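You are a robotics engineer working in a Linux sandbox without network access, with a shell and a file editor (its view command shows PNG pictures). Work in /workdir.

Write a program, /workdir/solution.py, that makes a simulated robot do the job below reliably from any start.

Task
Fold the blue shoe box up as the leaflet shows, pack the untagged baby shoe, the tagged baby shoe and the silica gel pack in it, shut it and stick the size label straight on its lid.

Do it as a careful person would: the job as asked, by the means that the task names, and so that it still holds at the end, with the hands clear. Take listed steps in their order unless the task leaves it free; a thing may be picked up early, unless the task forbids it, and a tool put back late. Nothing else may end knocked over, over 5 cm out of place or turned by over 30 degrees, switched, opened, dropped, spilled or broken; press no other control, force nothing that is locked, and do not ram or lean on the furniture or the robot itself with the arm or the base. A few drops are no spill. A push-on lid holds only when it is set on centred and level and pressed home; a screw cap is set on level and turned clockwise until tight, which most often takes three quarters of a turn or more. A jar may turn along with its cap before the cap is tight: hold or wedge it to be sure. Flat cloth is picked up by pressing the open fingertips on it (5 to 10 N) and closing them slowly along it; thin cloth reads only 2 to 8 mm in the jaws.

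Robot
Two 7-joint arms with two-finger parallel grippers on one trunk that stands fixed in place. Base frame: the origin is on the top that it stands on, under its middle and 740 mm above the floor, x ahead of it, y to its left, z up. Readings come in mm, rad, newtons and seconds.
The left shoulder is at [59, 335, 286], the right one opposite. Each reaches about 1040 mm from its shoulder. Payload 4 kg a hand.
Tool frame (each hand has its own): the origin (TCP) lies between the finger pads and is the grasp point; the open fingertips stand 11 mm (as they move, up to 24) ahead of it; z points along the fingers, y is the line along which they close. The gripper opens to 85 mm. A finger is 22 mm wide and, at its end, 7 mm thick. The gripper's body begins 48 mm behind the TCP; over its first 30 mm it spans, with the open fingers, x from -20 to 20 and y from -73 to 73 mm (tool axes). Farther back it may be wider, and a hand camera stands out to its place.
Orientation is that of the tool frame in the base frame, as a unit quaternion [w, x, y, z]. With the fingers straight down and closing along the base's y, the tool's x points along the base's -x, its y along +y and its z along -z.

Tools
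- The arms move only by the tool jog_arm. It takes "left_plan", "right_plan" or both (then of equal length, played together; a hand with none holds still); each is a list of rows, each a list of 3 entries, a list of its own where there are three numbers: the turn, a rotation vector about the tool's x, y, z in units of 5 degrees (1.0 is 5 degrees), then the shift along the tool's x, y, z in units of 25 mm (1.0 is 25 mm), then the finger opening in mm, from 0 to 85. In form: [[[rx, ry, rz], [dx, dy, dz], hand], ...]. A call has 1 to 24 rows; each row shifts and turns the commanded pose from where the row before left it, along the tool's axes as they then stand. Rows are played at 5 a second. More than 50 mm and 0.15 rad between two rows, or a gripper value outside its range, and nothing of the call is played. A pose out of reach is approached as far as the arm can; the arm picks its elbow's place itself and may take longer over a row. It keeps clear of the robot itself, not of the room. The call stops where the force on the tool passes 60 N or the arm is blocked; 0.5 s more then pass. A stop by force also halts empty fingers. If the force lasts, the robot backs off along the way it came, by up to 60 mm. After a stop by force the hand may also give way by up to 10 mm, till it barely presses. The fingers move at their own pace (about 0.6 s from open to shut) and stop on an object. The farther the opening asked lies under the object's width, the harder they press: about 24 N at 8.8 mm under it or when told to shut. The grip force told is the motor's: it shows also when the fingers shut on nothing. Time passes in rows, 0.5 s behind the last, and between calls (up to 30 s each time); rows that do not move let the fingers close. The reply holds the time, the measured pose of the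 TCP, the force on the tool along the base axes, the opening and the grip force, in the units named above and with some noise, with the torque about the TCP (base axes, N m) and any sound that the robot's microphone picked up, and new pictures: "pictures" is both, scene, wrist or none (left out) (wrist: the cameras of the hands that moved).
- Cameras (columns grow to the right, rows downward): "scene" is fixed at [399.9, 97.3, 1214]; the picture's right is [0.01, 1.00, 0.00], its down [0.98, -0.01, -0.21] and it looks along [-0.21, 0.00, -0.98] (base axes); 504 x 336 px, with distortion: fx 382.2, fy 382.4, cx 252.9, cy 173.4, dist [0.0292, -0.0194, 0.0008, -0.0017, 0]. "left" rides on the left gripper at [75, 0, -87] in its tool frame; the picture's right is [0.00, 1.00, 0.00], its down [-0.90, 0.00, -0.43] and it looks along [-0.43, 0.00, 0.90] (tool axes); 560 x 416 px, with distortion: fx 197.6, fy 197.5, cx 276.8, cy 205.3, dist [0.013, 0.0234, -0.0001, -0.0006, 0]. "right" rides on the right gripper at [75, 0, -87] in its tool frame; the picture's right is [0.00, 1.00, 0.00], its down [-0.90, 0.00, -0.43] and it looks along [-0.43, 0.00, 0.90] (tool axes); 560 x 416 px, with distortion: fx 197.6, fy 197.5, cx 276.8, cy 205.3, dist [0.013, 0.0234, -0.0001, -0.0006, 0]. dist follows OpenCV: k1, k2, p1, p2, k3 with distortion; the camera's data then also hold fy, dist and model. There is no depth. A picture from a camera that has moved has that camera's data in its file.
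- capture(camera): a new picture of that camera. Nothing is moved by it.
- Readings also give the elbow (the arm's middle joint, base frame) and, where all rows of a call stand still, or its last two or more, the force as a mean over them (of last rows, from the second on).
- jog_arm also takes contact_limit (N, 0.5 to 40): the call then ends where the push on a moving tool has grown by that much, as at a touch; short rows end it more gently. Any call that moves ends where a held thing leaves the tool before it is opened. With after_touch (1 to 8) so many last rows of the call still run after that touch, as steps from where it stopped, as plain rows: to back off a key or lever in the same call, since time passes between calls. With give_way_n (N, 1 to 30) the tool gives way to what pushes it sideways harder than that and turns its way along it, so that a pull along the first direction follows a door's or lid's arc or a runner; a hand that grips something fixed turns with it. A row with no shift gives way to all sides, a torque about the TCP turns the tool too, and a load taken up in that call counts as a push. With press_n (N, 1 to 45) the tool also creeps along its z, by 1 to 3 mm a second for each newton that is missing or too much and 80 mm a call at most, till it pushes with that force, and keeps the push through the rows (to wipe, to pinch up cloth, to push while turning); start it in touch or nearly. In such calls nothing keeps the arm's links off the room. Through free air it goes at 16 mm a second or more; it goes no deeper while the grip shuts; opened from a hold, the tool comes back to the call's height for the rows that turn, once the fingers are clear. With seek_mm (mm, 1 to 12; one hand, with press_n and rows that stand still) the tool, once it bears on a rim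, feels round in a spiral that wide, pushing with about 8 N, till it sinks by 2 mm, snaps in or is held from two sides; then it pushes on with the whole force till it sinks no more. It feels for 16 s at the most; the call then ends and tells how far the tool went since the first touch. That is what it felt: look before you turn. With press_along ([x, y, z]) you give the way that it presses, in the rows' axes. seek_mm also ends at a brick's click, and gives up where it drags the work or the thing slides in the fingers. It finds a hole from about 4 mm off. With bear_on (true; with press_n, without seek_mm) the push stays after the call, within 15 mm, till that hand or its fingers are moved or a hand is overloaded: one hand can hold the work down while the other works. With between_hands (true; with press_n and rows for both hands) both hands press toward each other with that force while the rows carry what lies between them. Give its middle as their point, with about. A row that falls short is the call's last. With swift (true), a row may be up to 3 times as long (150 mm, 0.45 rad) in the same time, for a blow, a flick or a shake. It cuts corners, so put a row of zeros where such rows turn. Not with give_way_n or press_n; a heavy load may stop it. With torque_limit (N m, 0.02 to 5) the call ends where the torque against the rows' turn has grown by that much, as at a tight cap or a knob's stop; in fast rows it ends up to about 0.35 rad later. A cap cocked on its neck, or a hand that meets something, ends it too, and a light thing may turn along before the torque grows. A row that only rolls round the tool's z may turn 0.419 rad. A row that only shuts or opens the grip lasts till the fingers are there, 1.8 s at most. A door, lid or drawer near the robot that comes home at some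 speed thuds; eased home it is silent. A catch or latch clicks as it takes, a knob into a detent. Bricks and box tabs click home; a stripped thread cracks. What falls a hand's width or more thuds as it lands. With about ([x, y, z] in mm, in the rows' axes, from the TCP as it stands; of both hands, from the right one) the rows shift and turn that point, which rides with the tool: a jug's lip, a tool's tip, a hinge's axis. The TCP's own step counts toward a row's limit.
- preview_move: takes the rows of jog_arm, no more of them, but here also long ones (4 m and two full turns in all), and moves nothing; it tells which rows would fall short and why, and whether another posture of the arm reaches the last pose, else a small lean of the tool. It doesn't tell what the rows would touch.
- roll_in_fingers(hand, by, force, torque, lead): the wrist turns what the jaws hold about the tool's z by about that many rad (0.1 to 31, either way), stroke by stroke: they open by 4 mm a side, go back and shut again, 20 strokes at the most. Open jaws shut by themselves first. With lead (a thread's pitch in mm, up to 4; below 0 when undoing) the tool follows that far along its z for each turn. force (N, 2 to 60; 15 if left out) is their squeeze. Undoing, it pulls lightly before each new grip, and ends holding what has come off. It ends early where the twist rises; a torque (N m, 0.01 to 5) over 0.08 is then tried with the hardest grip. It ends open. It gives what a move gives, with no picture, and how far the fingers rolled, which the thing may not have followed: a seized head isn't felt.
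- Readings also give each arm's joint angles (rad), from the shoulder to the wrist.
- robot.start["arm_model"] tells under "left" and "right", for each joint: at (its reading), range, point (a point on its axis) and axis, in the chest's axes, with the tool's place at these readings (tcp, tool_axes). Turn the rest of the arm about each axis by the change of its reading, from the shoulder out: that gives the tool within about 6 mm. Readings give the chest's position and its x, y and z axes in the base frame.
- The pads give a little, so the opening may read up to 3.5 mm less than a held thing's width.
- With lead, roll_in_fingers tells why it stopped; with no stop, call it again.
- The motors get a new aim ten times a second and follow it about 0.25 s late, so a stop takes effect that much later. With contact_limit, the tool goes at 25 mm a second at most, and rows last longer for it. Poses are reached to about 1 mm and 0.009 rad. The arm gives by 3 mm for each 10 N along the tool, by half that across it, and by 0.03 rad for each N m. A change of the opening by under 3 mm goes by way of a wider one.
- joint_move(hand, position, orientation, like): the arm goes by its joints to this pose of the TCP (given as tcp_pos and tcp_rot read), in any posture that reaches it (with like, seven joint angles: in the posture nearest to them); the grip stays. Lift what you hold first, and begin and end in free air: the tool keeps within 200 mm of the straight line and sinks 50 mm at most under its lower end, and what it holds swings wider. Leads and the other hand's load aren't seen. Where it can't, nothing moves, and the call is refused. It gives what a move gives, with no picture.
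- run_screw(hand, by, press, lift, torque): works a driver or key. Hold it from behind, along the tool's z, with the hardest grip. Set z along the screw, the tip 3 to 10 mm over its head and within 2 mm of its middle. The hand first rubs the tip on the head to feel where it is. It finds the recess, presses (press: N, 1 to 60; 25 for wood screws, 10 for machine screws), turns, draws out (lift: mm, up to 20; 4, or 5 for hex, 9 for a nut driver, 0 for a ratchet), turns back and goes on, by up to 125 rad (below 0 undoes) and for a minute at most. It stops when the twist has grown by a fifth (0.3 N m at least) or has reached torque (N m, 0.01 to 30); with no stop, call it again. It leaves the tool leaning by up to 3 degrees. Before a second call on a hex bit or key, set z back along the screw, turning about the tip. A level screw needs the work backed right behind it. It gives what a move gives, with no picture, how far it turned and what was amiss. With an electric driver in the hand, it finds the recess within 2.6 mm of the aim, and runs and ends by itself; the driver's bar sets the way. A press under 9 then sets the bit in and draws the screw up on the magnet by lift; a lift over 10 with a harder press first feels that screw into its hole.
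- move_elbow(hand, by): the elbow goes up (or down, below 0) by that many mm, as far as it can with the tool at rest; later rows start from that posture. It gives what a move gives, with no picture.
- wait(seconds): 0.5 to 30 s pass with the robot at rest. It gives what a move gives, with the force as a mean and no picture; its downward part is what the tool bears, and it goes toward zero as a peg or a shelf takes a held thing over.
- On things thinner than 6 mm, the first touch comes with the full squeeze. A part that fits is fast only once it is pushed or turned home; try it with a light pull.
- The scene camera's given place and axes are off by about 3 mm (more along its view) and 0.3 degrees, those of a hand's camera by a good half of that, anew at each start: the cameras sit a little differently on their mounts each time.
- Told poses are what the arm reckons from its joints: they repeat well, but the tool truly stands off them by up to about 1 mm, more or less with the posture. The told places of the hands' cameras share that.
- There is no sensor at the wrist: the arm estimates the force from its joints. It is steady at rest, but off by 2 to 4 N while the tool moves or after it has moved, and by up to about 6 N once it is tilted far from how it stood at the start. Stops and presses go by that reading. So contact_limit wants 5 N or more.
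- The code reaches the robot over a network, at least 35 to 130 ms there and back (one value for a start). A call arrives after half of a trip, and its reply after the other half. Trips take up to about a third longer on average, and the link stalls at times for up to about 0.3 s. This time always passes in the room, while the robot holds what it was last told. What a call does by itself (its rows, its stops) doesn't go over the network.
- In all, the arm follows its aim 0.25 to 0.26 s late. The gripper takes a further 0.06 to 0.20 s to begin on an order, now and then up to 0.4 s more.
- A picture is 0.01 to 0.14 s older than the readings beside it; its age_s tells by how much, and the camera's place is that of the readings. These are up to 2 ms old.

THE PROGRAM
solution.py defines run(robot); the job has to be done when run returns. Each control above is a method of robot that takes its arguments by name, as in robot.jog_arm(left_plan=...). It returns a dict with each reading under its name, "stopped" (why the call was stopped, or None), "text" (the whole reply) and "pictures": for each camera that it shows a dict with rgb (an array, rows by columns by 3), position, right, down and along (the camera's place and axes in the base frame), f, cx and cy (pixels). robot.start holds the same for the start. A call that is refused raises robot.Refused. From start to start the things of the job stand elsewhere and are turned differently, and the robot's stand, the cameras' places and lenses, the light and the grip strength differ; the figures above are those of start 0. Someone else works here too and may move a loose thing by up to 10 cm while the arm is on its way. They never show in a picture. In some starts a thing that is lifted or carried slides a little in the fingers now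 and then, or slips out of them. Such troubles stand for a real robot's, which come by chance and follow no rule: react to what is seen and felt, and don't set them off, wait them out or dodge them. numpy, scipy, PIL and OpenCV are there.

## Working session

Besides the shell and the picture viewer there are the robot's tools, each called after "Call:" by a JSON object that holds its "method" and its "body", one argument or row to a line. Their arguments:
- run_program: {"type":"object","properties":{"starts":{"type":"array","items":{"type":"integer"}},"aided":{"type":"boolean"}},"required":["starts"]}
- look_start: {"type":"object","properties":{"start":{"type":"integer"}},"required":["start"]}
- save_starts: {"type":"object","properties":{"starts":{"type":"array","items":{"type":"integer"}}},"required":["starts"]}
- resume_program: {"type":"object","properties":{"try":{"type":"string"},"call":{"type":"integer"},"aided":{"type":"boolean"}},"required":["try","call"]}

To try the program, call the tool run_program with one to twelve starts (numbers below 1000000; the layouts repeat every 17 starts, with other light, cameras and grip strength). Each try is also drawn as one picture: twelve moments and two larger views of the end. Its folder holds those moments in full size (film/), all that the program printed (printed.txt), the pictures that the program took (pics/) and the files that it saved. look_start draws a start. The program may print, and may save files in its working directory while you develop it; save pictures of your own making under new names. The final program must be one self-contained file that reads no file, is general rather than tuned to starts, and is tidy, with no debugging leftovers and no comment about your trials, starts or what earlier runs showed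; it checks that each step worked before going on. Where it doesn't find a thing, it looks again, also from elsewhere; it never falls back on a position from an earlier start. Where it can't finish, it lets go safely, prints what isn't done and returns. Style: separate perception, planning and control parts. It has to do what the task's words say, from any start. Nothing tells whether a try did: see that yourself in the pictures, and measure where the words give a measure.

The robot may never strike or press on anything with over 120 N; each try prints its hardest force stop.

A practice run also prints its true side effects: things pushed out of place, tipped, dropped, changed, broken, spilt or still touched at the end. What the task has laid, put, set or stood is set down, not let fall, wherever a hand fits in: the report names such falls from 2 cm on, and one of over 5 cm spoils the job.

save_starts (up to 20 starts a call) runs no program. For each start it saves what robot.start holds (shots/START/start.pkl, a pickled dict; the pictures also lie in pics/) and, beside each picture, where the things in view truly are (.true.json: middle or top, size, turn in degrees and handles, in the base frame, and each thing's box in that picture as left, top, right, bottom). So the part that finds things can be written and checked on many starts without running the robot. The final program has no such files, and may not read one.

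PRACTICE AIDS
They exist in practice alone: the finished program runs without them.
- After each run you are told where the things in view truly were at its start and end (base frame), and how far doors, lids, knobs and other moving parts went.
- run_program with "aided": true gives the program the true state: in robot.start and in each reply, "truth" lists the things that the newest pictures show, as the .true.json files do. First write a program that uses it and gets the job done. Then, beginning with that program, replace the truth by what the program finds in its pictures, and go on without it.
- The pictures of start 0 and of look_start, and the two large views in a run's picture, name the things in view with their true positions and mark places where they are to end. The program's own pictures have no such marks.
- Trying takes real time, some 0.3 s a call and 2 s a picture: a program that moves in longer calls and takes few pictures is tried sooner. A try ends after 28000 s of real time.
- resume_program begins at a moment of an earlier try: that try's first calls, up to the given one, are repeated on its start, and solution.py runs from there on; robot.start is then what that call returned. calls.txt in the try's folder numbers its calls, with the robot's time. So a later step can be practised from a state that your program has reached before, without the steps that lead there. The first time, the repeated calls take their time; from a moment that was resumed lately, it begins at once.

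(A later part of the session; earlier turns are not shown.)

```bash
cd /workdir; cat p/c1_room.py p/c2_scripts.py
```

```text
# ======================================================================================
# Planning: free space and routes
# ======================================================================================

class Solids:
    """Things to keep clear of."""

    def __init__(self, blocks=(), rods=(), clutter=None):
        self.blocks = list(blocks)          # (middle, axes, half sizes)
        self.rods = list(rods)              # (one end, other end, radius)
        self.clutter = clutter              # a TableMap, or None

    def __add__(self, more):
        return Solids(self.blocks + more.blocks, self.rods + more.rods, self.clutter or more.clutter)

    def distance(self, points):
        nearest = np.full(len(points), 1e3) if self.clutter is None else self.clutter.to_clutter(points)
        for middle, axes, half in self.blocks:
            beyond = np.abs((points - middle) @ axes) - half
            nearest = np.minimum(nearest, norm(np.maximum(beyond, 0)) + np.minimum(beyond.max(1), 0))
        for one, two, radius in self.rods:
            share = np.clip((points - one) @ (two - one) / max(1., (two - one) @ (two - one)), 0, 1)
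            nearest = np.minimum(nearest, norm(points - one - share[:, None] * (two - one)) - radius)
        return nearest

    def clearance(self, middles, radii=0.):
        return (self.distance(middles) - radii).min()


STAND = Solids([(vec(-19, 0, 99), np.eye(3), vec(81, 25, 9))],
               [(vec(60, 330, 0), vec(60, 330, 300), 48), (vec(60, -330, 0), vec(60, -330, 300), 48),
                (vec(0, 0, 0), vec(0, 0, 40), 50), (vec(0, 0, 100), vec(-125, 0, 600), 25)])
TABLE_TOP = Solids([(vec(0, 0, -500), np.eye(3), vec(3000, 3000, 500))])


def thing_solids(name, frame):
    if name == LABEL:
        blocks = [((0, FEEDER_BEHIND, 37.5), FEEDER_SIZE), ((0, 0, LABEL_HEIGHT), (*LABEL_SIZE, 4))]
    else:
        size = GEL_SIZE if name == GEL else SHOE_SIZE
        blocks = [((0, 0, size[2] / 2), size)]
    return Solids([(frame.place(middle), spin(frame.yaw), vec(*size) / 2) for middle, size in blocks])


def box_solids(frame, folds):
    blocks = []
    for name, (R, shift) in panel_poses(folds).items():
        low, high = np.min(PANELS[name][3], 0), np.max(PANELS[name][3], 0)
        blocks.append((frame.place(R @ vec(*(low + high) / 2, CARD / 2) + shift), spin(frame.yaw) @ R,
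                       vec(*(high - low), CARD) / 2))
    return Solids(blocks)


def hand_solids(way):
    return Solids(rods=[(middle, middle, radius) for middle, radius in zip(*hand_cloud([way]))])


def box_cloud(states):
    """Points on the box's outlines, for each of these sets of crease angles."""
    points = [outline + (np.roll(outline, -1, 0) - outline) * share for folds in states
              for outline in panel_outlines(folds).values() for share in np.arange(8) / 8]
    return thinned(np.vstack(points))[0]


def thinned(points, radii=None):
    """Keep one point in each small cell."""
    radii = np.zeros(len(points)) if radii is None else radii
    _, keep = np.unique(np.round(np.column_stack([points / 12, radii / 6])), axis=0, return_index=True)
    return points[keep], radii[keep]


def tilt_and_yaw(R):
    """An orientation as a turn about a level axis after a turn about the vertical."""
    axis = np.cross([0, 0, 1], -R[:, 2])
    tilt = axis / max(norm(axis), 1e-9) * math.atan2(norm(axis), -R[2, 2])
    camera = Rotation.from_rotvec(-tilt).apply(R[:, 0])
    return tilt, math.degrees(math.atan2(camera[1], camera[0]))


def swing_round(hand, start, goal, bulge, long_way):
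    """Rows that take the wrist round the shoulder from one waypoint to another, turning the hand."""
    (tilt0, yaw0), (tilt1, yaw1) = tilt_and_yaw(start.R), tilt_and_yaw(goal.R)
    turn = wrap(yaw1 - yaw0)
    turn -= math.copysign(360, turn) * long_way
    wrists = [way.p - WRIST_TO_TCP * way.R[:, 2] - SHOULDER[hand] for way in (start, goal)]
    radius = [norm(wrist[:2]) for wrist in wrists]
    heading = [math.degrees(math.atan2(wrist[1], wrist[0])) for wrist in wrists]

    def at(share):
        R = Rotation.from_rotvec(tilt0 + (tilt1 - tilt0) * share).as_matrix() @ down(yaw0 + turn * share)
        out = np.interp(share, [0, 1], radius) + bulge * sin(180 * share)
        p = SHOULDER[hand] + spin(np.interp(share, [0, 1], heading))[:, 0] * out + WRIST_TO_TCP * R[:, 2]
        return Way(vec(p[0], p[1], start.p[2] + (goal.p[2] - start.p[2]) * share), R, goal.width)

    probe = [at(share) for share in np.linspace(0, 1, 17)]
    effort = np.cumsum([0] + [max(norm(b.p - a.p) / 42, Rotation.from_matrix(a.R.T @ b.R).magnitude() / 0.135, 1e-6)
                              for a, b in zip(probe, probe[1:])])
    shares = np.interp(np.linspace(0, effort[-1], math.ceil(effort[-1]) + 1), effort, np.linspace(0, 1, 17))
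    return in_rows(start, [at(share).paced(49) for share in shares[1:]])


def route(hand, start, roll, goal, solids, load=None):
    """The shortest of some ways from start to goal that is in reach and clear of the solids.

    `load` holds the middles (tool frame) and radii of spheres round a carried thing.
    """
    def clearance(ways):
        middles, radii = hand_cloud(ways)
        if load is not None:
            middles = np.vstack([middles] + [load[0] @ way.R.T + way.p for way in ways])
            radii = np.concatenate([radii] + [load[1]] * len(ways))
        return solids.clearance(middles, radii)

    def reach(ways):
        p, R = np.array([way.p for way in ways]), np.array([way.R for way in ways])
        rolls = np.unwrap(np.append(roll, arm_posture(hand, p, R)[2]), period=360)
        return reach_margin(hand, p, R).min(), np.abs(rolls[1:]).max()

    room = min(30, clearance([start]) - 3, clearance([goal]) - 3)
    slack = min(0, reach([start, goal])[0])
    best = (math.inf, None)
    for height, bulge in itertools.product((0, 160, 230, 300, 360), (0, 110, 220)):
        if 0 < height <= min(start.p[2], goal.p[2]):
            continue
        one, two = (way.shifted((0, 0, max(0, height - way.p[2]))) for way in (start, goal))
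        for long_way in (False, True):
            path = in_rows(start, [one] * int(height > start.p[2])) + swing_round(hand, one, two, bulge, long_way)
            path += in_rows(two, [goal] * int(height > goal.p[2]))
            margin, most_roll = reach(path)
            cost = len(path) + 2 * max(0, slack - margin) + 2 * max(0, most_roll - 170)
            if cost < best[0]:
                cost += 3 * max(0, room - clearance(path))
                best = min(best, (cost, path), key=lambda entry: entry[0])
            if most_roll < 170:
                break
    return best[1]


# ======================================================================================
# Planning: the moves that fold the box
#
# All are given in the box's frame, for a working hand on its +u side and a holding hand that comes
# from the other side; `on_side` mirrors them.
# ======================================================================================

OUT, IN = 0, 180                            # azimuths on the working hand's side
UPRIGHT = down(FRONT)
WALL_MIDDLE = 104.5                         # u of a finished side wall


def on_side(side, way):
    return way if side > 0 else way._replace(p=way.p * (-1, 1, 1), R=way.R * np.outer((-1, 1, 1), (1, -1, 1)))


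class Script(NamedTuple):
    """Named runs of waypoints for the two hands, and the edge that the working hand lifts first."""
    work: dict
    hold: dict = {}
    edge: object = None

    def ways(self):
        """All waypoints of the working hand and of the holding hand."""
        return sum(self.work.values(), self.edge.ways() if self.edge else []), sum(self.hold.values(), [])


class Crease:
    """Places measured outward from a crease; the jaws close across it.

    A flat panel is lifted by pushing the outer finger against its free edge and swinging it up by
    friction. It springs back part of the way, which leaves room for the finger to run under it.
    """

    def __init__(self, point, azimuth, length, camera):
        self.point, self.azimuth, self.length, self.R = vec(*point, 0), azimuth, length, down(camera)
        self.out = spin(azimuth)[:, 0]
        self.outer = 1 if self.R[:, 1] @ self.out > 0 else -1

    def finger(self, out, z, tilt, width=55, which=1, **pace):
        """The tip of the outer finger (which = 1) or the inner one (-1) at this place."""
        return tips_at(self.point + self.out * out + (0, 0, z), lean(self.azimuth, tilt) @ self.R, width,
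                       which * self.outer, **pace)

    def jaws(self, out, z, width, tilt=0, **pace):
        return tcp_at(self.point + self.out * out + (0, 0, z), lean(self.azimuth, tilt) @ self.R, width, **pace)

    def above(self):
        return self.finger(self.length + 9, 120, 6)

    def beside(self):
        return [self.finger(self.length + 9, 15, 6), self.finger(self.length + 9, -0.7, 6, step=6)]

    def against(self, out):
        return self.finger(out, -0.7, 6, step=5)

    def arc(self, edge, squeeze):
        """Swing up the edge that was felt at `edge`, pressed in by `squeeze`."""
        angles = (1.5, 3.5, 6, 10, 15, 21, 28, 35, 42, 50, 58)[:11 if self.length > 76 else 10]
        radii = self.length - np.interp(angles, [0, 12, 40, 70], [squeeze, squeeze + 1.5, squeeze + 1.5, 5])
        ways = [self.finger(edge - self.length + radius * cos(angle), radius * sin(angle), 6)
                for angle, radius in zip(angles, radii)]
        off, angle = self.length + 16, angles[-1] - 5
        return ways + [self.finger(off * cos(angle), off * sin(angle), 10), self.finger(self.length + 9, 45, 20)]

    def ramp(self):
        """Run the outer finger under the lifted panel and stand it up between the jaws."""
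        scale = self.length / 75
        return [self.finger(self.length + 1, 6, 20, step=20), self.finger(self.length - 11, 7, 20),
                self.finger(43.5 * scale, 25 * scale, 20, step=12), self.finger(23.5 * scale, 38 * scale, 15, step=15),
                self.finger(9.5, 42 * scale, 5)]

    def ways(self):
        return [self.above()] + self.beside() + self.arc(self.length, 5)


def pressing(point, R, width=0, depth=3):
    """Fingertips that come down on the flat card, and leave it again."""
    over, near = tips_at((*point, 110), R, width), tips_at((*point, 14), R, width)
    return {'start': [over], 'press': [near, tips_at((*point, -depth), R, width, step=6)],
            'leave': [near.paced(8), over]}


def wall_grip(z, width, v=-5, **pace):
    return tcp_at((min(WALL_MIDDLE, 109.8 - width / 2), v, z), UPRIGHT, width, **pace)


def front_wall_script():
    """The wall is folded far over and held there, so that it springs back to about upright."""
    wall = Crease((80, -66.5), FRONT, 75, OUT)

    def over(angle):
        return wall.finger(60 * cos(angle) + 1.5 * sin(angle), 1.5 + 60 * sin(angle) - 1.5 * cos(angle), 0)

    return Script({'fold': [wall.finger(83, 45, 20), *wall.ramp(), wall.finger(-10, 58, 0, step=15),
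                            *map(over, (110, 120, 130, 136, 142, 148, 154))],
                   'leave': [*map(over, (140, 125, 110, 95)), wall.jaws(0, 64, 40, rows=2), wall.jaws(0, 125, 40)]},
                  pressing((-22, 20), lean(IN, 15) @ lean(BACK, 6) @ UPRIGHT, depth=5),
                  Crease((45, -66.5), FRONT, 75, OUT))


def back_wall_script():
    """The wall is raised by its ear, which the hand then keeps to hold the box."""
    ear = Crease((105, 97), OUT, 63, BACK)

    def held(wall, fold, rise=0):
        turn = lean(FRONT, wall) @ lean(OUT, 90 - fold)
        return tips_at(vec(105, 66.5, 1.5 + rise) + turn @ (0, 6, 36), turn @ lean(BACK, 50) @ down(BACK), 0)

    loose = held(88, 55, 3).opened(24)
    return Script({'pinch': [*ear.ramp(), ear.jaws(0, 56, 20, rows=2), held(0, 90).opened(20, 1), held(0, 90).opened(0)],
                   'raise': [*(held(wall, 90) for wall in (3, 7, 12, 18, 25, 33, 41, 48)),
                             *map(held, (55, 62, 68, 74, 79, 85, 90), (85, 78, 71, 64, 58, 55, 55))],
                   'bear': [held(90, 55, -9).paced(4)],
                   'leave': [held(88, 55, 3).paced(4), *(held(88, fold, 3) for fold in (75, 100, 80, 60)),
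                             loose, loose.drawn_back(110), tips_at((200, -20, 130), lean(OUT, 15) @ UPRIGHT, 0)]},
                  pressing((-50, 28), lean(FRONT, 15) @ UPRIGHT), ear)


def ears_script(back_ear_out):
    """Both ears of a side are pushed far in, so that they stay across the end of the floor."""
    def tips(u, v, z, out, forward, **pace):
        return tips_at((u, v, z), lean(FRONT, forward) @ lean(OUT, out) @ UPRIGHT, 0, **pace)

    def behind_ear(angle, z=16, radius=42, gap=15):
        return tips(105 + radius * cos(angle) + gap * sin(angle), -67.5 + radius * sin(angle) - gap * cos(angle), z,
                    25, -8 * max(0, angle - 60) / 90)

    def astride(u, v, width, z=46, **pace):
        """The jaws astride the front wall, the outer finger at (u, v)."""
        return Crease((u, 0), FRONT, 0, OUT).finger(-v, z, 0, width, **pace)

    if back_ear_out:
        behind = [(200, 0, 110, 30, 0), (195, 45, 40, 47, 0), (195, 92, 24, 47, 0), (158, 90, 22, 47, 0),
                  (157, 70, 22, 47, 0), (155, 50, 22, 47, 0), (148, 32, 22, 45, 8), (132, 20, 24, 35, 14),
                  (112, 16, 28, 25, 18), (90, 20, 32, 20, 22)]
    else:
        behind = [(190, 5, 110, 15, 20), (170, 38, 26, 15, 20), (150, 30, 24, 15, 20), (132, 20, 24, 15, 20),
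                  (112, 16, 28, 15, 20), (90, 20, 32, 15, 22)]
    return Script({
        'start': [tips(*behind[0])],
        'back': [*(tips(*place) for place in behind[1:]), tips(74, 32, 36, 15, 24), tips(66, 44, 38, 15, 25),
                 tips(65, 47, 38, 15, 25, rows=5), tips(80, 15, 45, 15, 22), tips(90, 0, 95, 15, 15),
                 tips(170, -70, 120, 20, 0), behind_ear(-40, 110, 50, 30)],
        'front': [behind_ear(-40, 16, 50, 30), *map(behind_ear, (*range(-30, 121, 15), 105, 90, 75, 60)),
                  behind_ear(60, 100, gap=28), astride(165, -84, 58, 110)],
        'squeeze': [astride(165, -84, 58), astride(108, -84, 58, step=12), astride(106, -68.5, 45, rows=2),
                    astride(72, -68.5, 45, step=12), astride(72, -68.5, 30), astride(72, -68.5, 16, rows=4)],
        'leave': [astride(72, -68.5, 30), astride(72, -68.5, 45, rows=2), astride(104, -68.5, 45, step=12),
                  astride(130, -78, 54, step=12), astride(134, -78, 54, 120)]})


def side_wall_script():
    """The side panel is raised by its inner wall, which is then rolled in over the ears and squeezed flat."""
    inner, middle = Crease((186.5, -5), OUT, 79, FRONT), Crease((0, -5), OUT, 0, FRONT)

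    def carried(angle, width=0, **pace):
        tilt, grip = 10 * (angle - 20) / 68, 56 - 3 * (angle - 20) / 68
        return middle.jaws(108 + 81.8 * cos(angle + 1) - grip * sin(tilt), 1.5 + 81.8 * sin(angle + 1) + grip * cos(tilt),
                           width, -tilt, **pace)

    def pushing(u, z, tilt, width, **pace):
        return middle.finger(u, z, tilt, width, which=-1, **pace)

    return Script({
        'pinch': [inner.finger(80, 6, 20, step=20), inner.finger(67, 7, 20), inner.finger(45, 30, 20, step=12),
                  inner.finger(22, 52, 15, step=15), inner.finger(3, 62, 5), carried(20, 20, rows=2), carried(20, rows=3)],
        'raise': [*map(carried, (28, 36, 45, 54, 63, 72, 80, 86, 89, 89, 89))],
        'let go': [carried(89, 40, rows=2), inner.jaws(-60, 135, 60), inner.jaws(-30, 130, 60), inner.jaws(0, 120, 60),
                   inner.jaws(10, 175, 60), inner.jaws(70, 170, 0, 15)],
        'tip in': [pushing(235, 95, 15, 0), pushing(175, 95, 15, 0, step=20), pushing(135, 105, 15, 0, step=15),
                   pushing(105, 110, 12, 0, step=15), pushing(84, 104, 8, 0, step=12), pushing(70, 92, 0, 0, step=12),
                   pushing(66, 82, -8, 0, rows=3)],
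        'straddle': [*(pushing(66, 82, -8, width) for width in range(6, 73, 6)), pushing(66, 80, 0, 72),
                     pushing(66, 78, 8, 72)],
        'roll': [pushing(*place) for place in ((66, 78, 12, 62), (66, 77, 12, 53), (66, 76, 12, 45), (66, 72, 10, 44),
                                               (66, 66, 8, 44), (67, 60, 6, 43))],
        'flatten': [pushing(*place) for place in ((69, 54, 4, 41), (72, 48, 2, 38), (76, 43, 0, 34), (80, 39, 0, 30),
                                                  (85, 36, 0, 25), (90, 34, 0, 20), (95, 33, 0, 15))]},
        edge=Crease((186.5, 20), OUT, 79, FRONT))


def latch_press(width, depth):
    """With the jaws set to this width, press the wall's top down with the palm, and come up again."""
    return [wall_grip(36, 13.5, rows=2), wall_grip(36, width, rows=3), wall_grip(depth, width, step=8),
            wall_grip(depth, width, rows=2), wall_grip(36, width, rows=2)]


LID_CREASE = vec(0, 66.5 + 75.5 * cos(85), 1.5 + 75.5 * sin(85))     # with the back wall at 85 degrees
LID_OPEN = -5                               # the lid's lean toward the front, from the vertical


def flap_script():
    """The lid's flap is pinched at its corner and folded far over."""
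    def held(fold, width=0, **pace):
        turn = lean(FRONT, LID_OPEN + fold)
        corner = LID_CREASE + lean(FRONT, LID_OPEN) @ (0, 0, 129) + turn @ (60, 0, 36)
        return tips_at(corner, turn @ lean(OUT, 45) @ down(OUT), 0, **pace)._replace(width=width)

    def wall(z, width, **pace):
        return tips_at((-WALL_MIDDLE, -25 - (z - 45) * 0.36, z), lean(FRONT, 20) @ UPRIGHT, width, **pace)

    return Script({'start': [held(0, 50).drawn_back(90)], 'pinch': [held(0, 50, step=20), held(0, rows=3)],
                   'fold': [*map(held, (*range(8, 105, 8), *[108] * 6))],
                   'leave': [*map(held, (96, 84, 72, 60)), held(58, 30, rows=3), held(58, 30).drawn_back(80)]},
                  {'start': [wall(120, 30)], 'pinch': [wall(45, 30, step=20), wall(45, 0, rows=3)],
                   'leave': [wall(45, 30, rows=3), wall(120, 30)]})


def wing_script():
    """A wing is folded in and carries the lid forward until it dips inside the side wall."""
    def held(lid, fold, width=0, **pace):
        tip = lean(FRONT, lid)
        turn = tip @ spin(-fold)
        return tips_at(LID_CREASE + tip @ (97, 0, 0) + turn @ (54, 0, 72), turn @ lean(OUT, 22) @ down(OUT), 0,
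                       **pace)._replace(width=width)

    loose = held(40, 92, 20, rows=3)
    aside = loose.drawn_back(55).shifted((70, 0, 30))
    return Script({'start': [held(LID_OPEN, 0, 40).drawn_back(70)],
                   'pinch': [held(LID_OPEN, 0, 40, step=20), held(LID_OPEN, 0, rows=4)],
                   'fold': [held(LID_OPEN, fold) for fold in (*range(7, 92, 7), 97, 97)],
                   'lower': [held(lid, np.interp(lid, [30, 42], [96, 92])) for lid in (3, 10, 17, 24, 30, 35, 40)],
                   'leave': [loose, loose.drawn_back(45), aside._replace(R=lean(FRONT, 40) @ spin(-92) @ lean(OUT, 5) @ down(OUT))],
                   'away': [tips_at((230, -90, 220), lean(FRONT, 20) @ UPRIGHT, 85)]})


def lid_script():
    """One finger on the lid and one on the flap fold the flap under; the lid is lowered so and pushed shut."""
    def astride(lid, fold, width=None, tilt=None, **pace):
        crease = Crease((20, 0), BACK, 0, OUT)
        _, v, z = LID_CREASE + lean(FRONT, lid) @ (0, 1.5, 129 - 47)
        return crease.finger(v, z, 90 - lid - fold / 2 if tilt is None else -tilt,
                             94 * cos(fold / 2) + 3 * sin(fold / 2) if width is None else width, **pace)

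    def on_lid(z, **pace):
        return tips_at((0, -45, z), UPRIGHT, 85, **pace)

    return Script({'start': [tips_at((170, -40, 290), lean(FRONT, 10) @ down(-20), 85), astride(41, 57, 85).drawn_back(70)],
                   'take': [astride(41, 57, 85).drawn_back(1, step=15)],
                   'fold': [*(astride(42, fold) for fold in (62, 68, 75, 82, 90)),
                            *(astride(44, fold) for fold in (98, 106, 113, 120, 125, 125))],
                   'lower': [astride(lid, 125) for lid in (48, 52, 55, 58, 61)],
                   'push': [astride(62, 0, 60, 28, rows=2), astride(64, 0, 75, 24, rows=2), astride(66, 0, 85, 20, rows=2),
                            *(astride(lid, 0, 85, 16) for lid in (70, 75, 80, 84, 88, 90, 92, 92))],
                   'leave': [astride(90, 0, 85, 16).drawn_back(60), on_lid(140)],
                   'press': [on_lid(84), on_lid(72, step=4), on_lid(72, rows=8), on_lid(100, step=10), on_lid(160)]})
```

```bash
cd /workdir; cat p/c3_places.py p/d_arms.py p/x_survey.py; cat ptest.py
```

```text
# ======================================================================================
# Planning: where the box stands for each stretch of the job
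# ======================================================================================

def hand_on(frame, side):
    return 'left' if side * sin(frame.yaw) > 0 else 'right'


def short(wanted, margin):
    return max(0., wanted - margin)


def arm_margin(hand, p, R):
    """How well an arm reaches all these poses, the last joint's range included."""
    return min(reach_margin(hand, p, R).min(), 2 * (172 - np.abs(arm_posture(hand, p, R)[2]).max()))


def stacked(ways):
    return np.array([way.p for way in ways]), np.array([way.R for way in ways])


class Stretch:
    """What some scripts need of the box's place: reach, room, and the table under the points they press on."""

    def __init__(self, side, scripts, states, feet):
        self.side, self.feet = side, vec(*((u * side, v, 0) for u, v in feet))
        ways = {1: [], -1: []}
        for worker, script in scripts:
            for own, run in zip((1, -1), script.ways()):
                ways[own * worker] += [on_side(worker, way) for way in (in_rows(run[0], run) if run else [])]
        self.poses = {own: stacked(run[::2]) for own, run in ways.items()}
        self.hands = thinned(*hand_cloud(ways[1] + ways[-1]))
        self.box = box_cloud(states)

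    def margins(self, frame, room):
        """Weight, wanted margin and actual margin of each need, the cheapest to reckon first."""
        yield 2, 30, room.clutter.inside(frame.place(self.feet)).min()
        for own, (p, R) in self.poses.items():
            yield 1, 25, arm_margin(hand_on(frame, own), frame.place(p), spin(frame.yaw) @ R)
        box = frame.place(self.box)
        yield 3, 20, min(room.clearance(box), STAND.clearance(box[box[:, 2] > 10]))
        yield 3, 15, (room + STAND).clearance(frame.place(self.hands[0]), self.hands[1])


def first_stretch(side):
    return Stretch(side, [(side, front_wall_script()), (-side, back_wall_script()), (side, ears_script(True)),
                          (side, side_wall_script())],
                   [{'front': 86, 'back': angle} for angle in (0, 8, 16, 25, 40, 60, 85)],
                   [(-22, 10), (WALL_MIDDLE, -5), (-180, 90), (250, 35)])


def second_stretch(side):
    holding = Script({'hold': [wall_grip(z, 30, 0) for z in (55, 130)]})
    return Stretch(side, [(side, ears_script(False)), (side, side_wall_script()), (-side, holding)],
                   [{**WALLS_UP, **side_folded(-side)}], [(WALL_MIDDLE, -5), (-WALL_MIDDLE, -5), (250, 35)])


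def last_stretch(side):
    inside = Script({'in': [tips_at((u, 0, 40), down(OUT), 22) for u in (-70, 70)]})
    return Stretch(side, [(side, lid_script()), (-side, flap_script()), (side, wing_script()), (-side, wing_script()),
                          (side, inside), (-side, inside)], [OPEN_BOX], [(108, -40), (-108, -40)])


def slide_path(start, goal, cloud, room):
    """The frames along the roomiest of a few ways to slide the box, and how much room it lacks."""
    def frames(corners):
        path = []
        for one, two in zip(corners, corners[1:]):
            steps = math.ceil(one.distance(two) / 20)
            path += [one.toward(two, (i + 1) / steps) for i in range(steps)]
        return path

    wanted = min(15, room.clearance(start.place(cloud)) - 2)
    best = (math.inf, None)
    for corners in ((start, goal), (start, goal._replace(yaw=start.yaw), goal), (start, start._replace(x=goal.x), goal),
                    (start, start._replace(y=goal.y), goal), (start, start._replace(yaw=goal.yaw), goal)):
        path = frames(corners)
        lack = short(wanted, min((room.clearance(frame.place(cloud)) for frame in path), default=wanted))
        best = min(best, (lack, path), key=lambda entry: entry[0])
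        if lack == 0:
            break
    return best


def choose_place(stretches, box, folds, room):
    """One of the stretches, and the frames through which the box is slid to a place that suits it."""
    cloud = box_cloud([folds])
    places = [box] + [Frame(x, y, wrap(10 * round(box.yaw / 10) + turn)) for x in range(250, 640, 15)
                      for y in range(-400, 401, 25) for turn in range(-60, 61, 10)]
    best = (math.inf, None, None, None)
    for place in sorted(places, key=box.distance):
        effort = box.distance(place) / 25 + 10 * (place is not box)
        for stretch in stretches:
            cost, least = effort, math.inf
            for weight, wanted, margin in stretch.margins(place, room) if cost < best[0] else ():
                cost, least = cost + weight * short(wanted, margin), min(least, margin)
                if cost >= best[0] or least < -25:
                    break
            if cost < best[0] and least >= -25:
                lack, path = slide_path(box, place, cloud, room)
                best = min(best, (cost + 3 * lack, stretch, path, least), key=lambda entry: entry[0])
    if best[1] is None:
        raise Trouble('there is no place where both arms can work on the box')
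    return best[1:3]


def pusher(path, room):
    """The hand and the waypoints (box's frame) with which the flat blank is best pressed and slid along a path."""
    choices = []
    for hand, u, v, camera, tilt in itertools.product(HANDS, (0, 70, -70, 150, -150), (40, 105), (FRONT, BACK), (0, 15, -15, 28, -28)):
        if v < 100 or abs(u) < 100:
            press = pressing((u, v), lean(FRONT, tilt) @ down(camera), 85, 1.5 - 11 * sin(abs(tilt)))
            ways = [frame.way(way) for frame in (path[0], path[-1]) for way in press['start'] + press['press']]
            ways += [frame.way(press['press'][-1]) for frame in path]
            cost = abs(u) / 20 + v / 30 + abs(tilt) / 3 + abs(camera - FRONT) / 60 + short(25, arm_margin(hand, *stacked(ways))) \
                + 3 * short(15, (room + STAND).clearance(*hand_cloud(ways)))
            choices.append((cost, hand, press))
    return min(choices, key=lambda choice: choice[0])[1:]

# ======================================================================================
# Control
# ======================================================================================

class Arms:
    """Plays waypoints on the robot and keeps track of what each hand was last told."""

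    def __init__(self, robot):
        self.robot = robot
        self.reading = robot.start
        self.clicks = 0
        self.told = {hand: self.measured(hand, min(85., self.width(hand))) for hand in HANDS}

    def measured(self, hand, width=None):
        w, x, y, z = self.reading[hand + '_tcp_rot']
        return Way(vec(*self.reading[hand + '_tcp_pos']), Rotation.from_quat([x, y, z, w]).as_matrix(),
                   self.told[hand].width if width is None else width)

    def width(self, hand):
        return self.reading[hand + '_width']

    def force(self, hand):
        return vec(*self.reading[hand + '_ft_force'])

    def lag(self, hand):
        """How far the hand is pushed off the place it was told."""
        return self.measured(hand).p - self.told[hand].p

    def roll(self, hand):
        """The last joint's angle, in the sense of arm_posture."""
        return math.degrees(self.reading[hand + '_joint angles'][6]) * (-1 if hand == 'left' else 1)

    def wait(self, seconds):
        self._note(self.robot.wait(seconds=seconds))

    def picture(self, camera):
        return self.robot.capture(camera=camera)['pictures'][camera]

    def move(self, frame, plans, touch=None, carrying=False):
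        """Move the hands through waypoints given in a frame. Tells whether a touch ended the move."""
        return self.play({hand: in_rows(self.told[hand], [frame.way(way) for way in ways])
                          for hand, ways in plans.items()}, touch, carrying)

    def play(self, paths, touch=None, carrying=False):
        """Play waypoints that lie one row apart; the shorter path waits at its end."""
        for _ in range(8):
            length = max(map(len, paths.values()))
            paths = {hand: path + path[-1:] * (length - len(path)) for hand, path in paths.items()}
            for first in range(0, length, 24):
                self._jog({hand: path[first:first + 24] for hand, path in paths.items()}, touch)
                if self.reading['stopped'] or 'out of reach' in self.reading['text']:
                    break
            else:
                return False
            text = self.reading['text']
            self._after_stop(paths)
            let_go = re.search(r'stopped in row (\d+).*held thing left', text)
            if let_go and carrying:
                raise Slipped('the thing slipped out of the fingers')
            if 'out of reach' in text:
                raise Trouble('a pose was out of reach')
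            if not let_go:
                if touch is None:
                    raise Trouble('a hand was blocked')
                return True
            row = first + max(0, int(let_go.group(1)) - 2)
            paths = {hand: straight(self.told[hand], path[row]) + path[row + 1:] for hand, path in paths.items()}
        raise Trouble('a move was stopped again and again')

    def swing(self, hand, goal):
        """Go to a pose in free air by the joints, in whatever posture reaches it."""
        x, y, z, w = Rotation.from_matrix(goal.R).as_quat()
        try:
            self._note(self.robot.joint_move(hand=hand, position=goal.p.tolist(), orientation=[w, x, y, z]))
        except self.robot.Refused as refusal:
            raise Trouble('no posture reaches a pose') from refusal
        self.told[hand] = self.measured(hand)

    def _note(self, reading):
        self.reading = reading
        self.clicks += reading['text'].count('click')

    def _jog(self, paths, touch=None):
        call = {} if touch is None else {'contact_limit': touch}
        for hand, path in paths.items():
            rows = []
            for way in path:
                last = self.told[hand]
                turn = Rotation.from_matrix(last.R.T @ way.R).as_rotvec(degrees=True)
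                rows.append([(turn / 5).tolist(), (last.R.T @ (way.p - last.p) / 25).tolist(), float(way.width)])
                self.told[hand] = way
            call[hand + '_plan'] = rows
        self._note(self.robot.jog_arm(**call))

    def _after_stop(self, moved):
        """A stop leaves both hands told to stay where they are; a hand that held on is told again."""
        stopped = self.reading['stopped']
        idle = {hand: self.told[hand] for hand in HANDS if hand not in moved}
        for hand in HANDS if stopped else moved:
            self.told[hand] = self.measured(hand)
        for hand, way in idle.items():
            if norm(way.p - self.told[hand].p) > 2.5:
                self._jog({hand: straight(self.told[hand], way.paced(8))[:24]})
                if self.reading['stopped']:
                    self.told = {each: self.measured(each) for each in HANDS}

import json
def run(robot):
    A=Arms(robot); T={}; log=open('log.txt','w')
    def note(r):
        for t in r.get('truth') or []: T[t['name']]=t
    note(robot.start)
    def fr(n): t=T[n]; return Frame(t['centre'][0],t['centre'][1],t['yaw'])
    def go(goals):
        A.play({h:route(h,A.told[h],A.roll(h),g,STAND+TABLE_TOP+hand_solids(A.told[other(h)]) if len(goals)==1 else STAND+TABLE_TOP) for h,g in goals.items()})
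    def cap(h,tag):
        r=robot.capture(camera=h); note(r); print(tag,h,A.width(h),A.reading['time_s'],file=log,flush=True)
    park={h:tcp_at((300,330*s,420),down(0),85) for h,s in zip(HANDS,(1,-1))}
    go(park)
    for h in HANDS: cap(h,'over')
    B=fr('blue shoe box'); k=1 if sin(B.yaw)>0 else -1
    try:
        go({h:tcp_at((B.x+110,B.y+170*s,240),down(70*s),85) for h,s in zip(HANDS,(1,-1))})
        for h in HANDS: cap(h,'blank')
    except Trouble as e: print('blank',e,file=log)
    park={h:tcp_at((330,560*s,330),down(40*s),85) for h,s in zip(HANDS,(1,-1))}
    go(park)
    for n in ('untagged baby shoe','tagged baby shoe','silica gel pack','size label'):
        if n not in T: print('missing',n,file=log); continue
        F=fr(n); c=[]
        for h in HANDS:
            for az in range(0,360,45):
                for l in (0,15,30):
                    for cam in range(0,360,90):
                        R=lean(az,l)@down(cam); w=tips_at((0,0,75 if 'label' in n else 30),R,50).drawn_back(120); w=F.way(w)
                        m=min(reach_margin(h,w.p,w.R),STAND.clearance(*hand_cloud([w]))-20)
                        c.append((l+3*max(0,15-m)+abs(arm_posture(h,w.p,w.R)[2])/10+(5 if (h=='left')!=('label' in n) else 0),h,w))
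        _,h,w=min(c,key=lambda e:e[0])
        try:
            if norm(A.told[other(h)].p-park[other(h)].p)>5: go({other(h):park[other(h)]})
            go({h:w}); cap(h,n)
        except Trouble as e: print(n,e,A.reading['text'][-300:],file=log)
    json.dump(T,open('truth.json','w'))
import sys,time,json,glob,os; sys.path.insert(0,'/workdir')
import tools; from tools import save
import numpy as np
np.set_printoptions(precision=2,suppress=True,linewidth=200)
src=''.join(open('/workdir/p/'+f).read() for f in sorted(os.listdir('/workdir/p')) if f[0] in 'abc')
exec(src)
from mock import things
def handway(c,w):
    # tool pose from camera data
    Rc=np.array([c['right'],c['down'],c['along']]).T; Tc=np.array([[0,1,0],[-.9026,0,-.4305],[-.4305,0,.9026]]).T
    R=Rc@Tc.T; return Way(c['position']-R@vec(75,0,-87),R,w)
BASES=[capsule(vec(60,s*330,0),vec(60,s*330,330),50) for s in (1,-1)]+[capsule(vec(0,0,0),vec(0,0,100),45),capsule(vec(0,0,100),vec(-125,0,600),25),brick((-100,62),(-25,25),(90,108))]
def views(files,widths,mounts=None,casts=None):
    mounts={} if mounts is None else mounts; casts={} if casts is None else casts; out=[]
    for f,w in zip(files,widths):
        c=tools.load(f); n=f[:-4].split('_')[-1]
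        v=View(n,c,casts.get(n),mounts,BASES+(hand_shape(handway(c,w)) if n!='scene' else [])); casts[n]=v.cast; v.rgb=c['rgb']; v.file=f
        v.rgb=cv2.undistort(c['rgb'],np.array([[c['f'],0,c['cx']],[0,c['fy'],c['cy']],[0,0,1]]),c['dist']); out.append(v)
    return out
def survey(s):
    f=sorted(glob.glob(f'/workdir/runs/055_start{s}/pics/*.png')); return views(f,[85]*7+[50]*4),json.load(open(f'/workdir/runs/055_start{s}/truth.json'))
TF=lambda t:Frame(*t['centre'][:2],t['yaw'])
def draw(v,parts=(),z=2,cover=True,crop=None):
    im=v.rgb.copy()
    if cover: im[~v.open]=im[~v.open]*.5+(0,90,0)
    im=cv2.resize(im,None,fx=z,fy=z,interpolation=cv2.INTER_CUBIC)
    for col,pieces in parts:
        a,b,sh,n,e,f=v.outline(pieces,col,3); C=np.vstack(pieces); m=v.project(C[a]*(1-sh)+C[b]*sh)
        for p,q,k in zip(m,e,f):
            cv2.circle(im,tuple(np.int32((p+.5)*z*8-4)),6,(0,255,0) if k and norm(p-q)<1.6 else (255,0,0),-1,shift=3)
    if crop is not None:
        c=v.project(vec(*crop[:3])); im=cv2.getRectSubPix(im,(crop[3],crop[3]),tuple(map(float,np.clip((c+.5)*z,0,5000))))
    return im
def mosaic(ims,cols,name='a'):
    H=max(i.shape[0] for i in ims); W=max(i.shape[1] for i in ims)
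    ims=[np.pad(i,((0,H-i.shape[0]),(0,W-i.shape[1]),(0,0))) for i in ims]
    while len(ims)%cols: ims.append(ims[0]*0)
    save(name,np.vstack([np.hstack(ims[i:i+cols]) for i in range(0,len(ims),cols)]))
import pickle
_survey=survey
def survey(s):
    V,T=_survey(s)
    if os.path.exists('/workdir/mounts.pkl'): V[0].mounts.update(pickle.load(open('/workdir/mounts.pkl','rb'))[s])
    return V,T
def rect(v,F,xr,yr,z,s,step=20):
    X,Y=np.meshgrid(np.arange(*xr,1/s),np.arange(yr[1],yr[0],-1/s)); uv=v.project(F.place(np.dstack([X,Y,X*0+z]))).astype('f4')
    return tools.grid(cv2.remap(v.rgb,uv[...,0],uv[...,1],cv2.INTER_CUBIC),xr,yr,s,step)
TN={UNTAGGED:'untagged baby shoe',TAGGED:'tagged baby shoe',GEL:'silica gel pack',LABEL:'size label'}
def known_pieces(B,things):
    P=box_model({}).placed(B)[0][1]
    for n,F in things.items():
        P=P+[brick(*zip(-h-12,h+12))@R.T+m for m,R,h in thing_solids(n,F).blocks]
    return P
def tabledraw(TM,B,th,sc=.25):
    cells=np.stack(np.broadcast_arrays(GRID_X[:,None],GRID_Y),-1); im=np.zeros(cells.shape[:2]+(3,),np.uint8); im[TM.inside(cells)>0]=(120,90,60)
    for k,g in enumerate(TM.gaps): im[g==0]=(130+30*k,130+30*k,255-40*k)
    im=cv2.resize(im,None,fx=CELL*sc,fy=CELL*sc,interpolation=cv2.INTER_NEAREST)
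    P=lambda p:np.int32(np.c_[(p[:,1]-GRID_Y[0])*sc,(p[:,0]-GRID_X[0])*sc])
    for Bi,fo,c in B:
        for p in box_model(fo).placed(Bi)[0][1]: cv2.polylines(im,[cv2.convexHull(P(p))],True,c)
    for n,F in th.items():
        for m,R,h in thing_solids(n,F).blocks: cv2.polylines(im,[cv2.convexHull(P(brick(*zip(-h,h))@R.T+m))],True,(255,160,0))
    for p in [(60,330),(60,-330),(0,0)]: cv2.circle(im,tuple(P(vec(p))[0]),int(48*sc),(0,255,0),1)
    return im
def layout(s):
    T=things(s); B=TF(T['blue shoe box']); th={n:TF(T[t]) for n,t in TN.items()}
    TM=TableMap.__new__(TableMap); TM.edges,TM.gaps=pickle.load(open('/workdir/tables.pkl','rb'))[s]
    if s not in (1,14): TM.edges=vec((1,0,-{0:396,11:409}.get(s,450)),(-1,0,-300),(0,1,-850),(0,-1,-850))
    return B,th,TM
def roomof(th,TM): return sum((thing_solids(n,F) for n,F in th.items()),Solids(clutter=TM))
```

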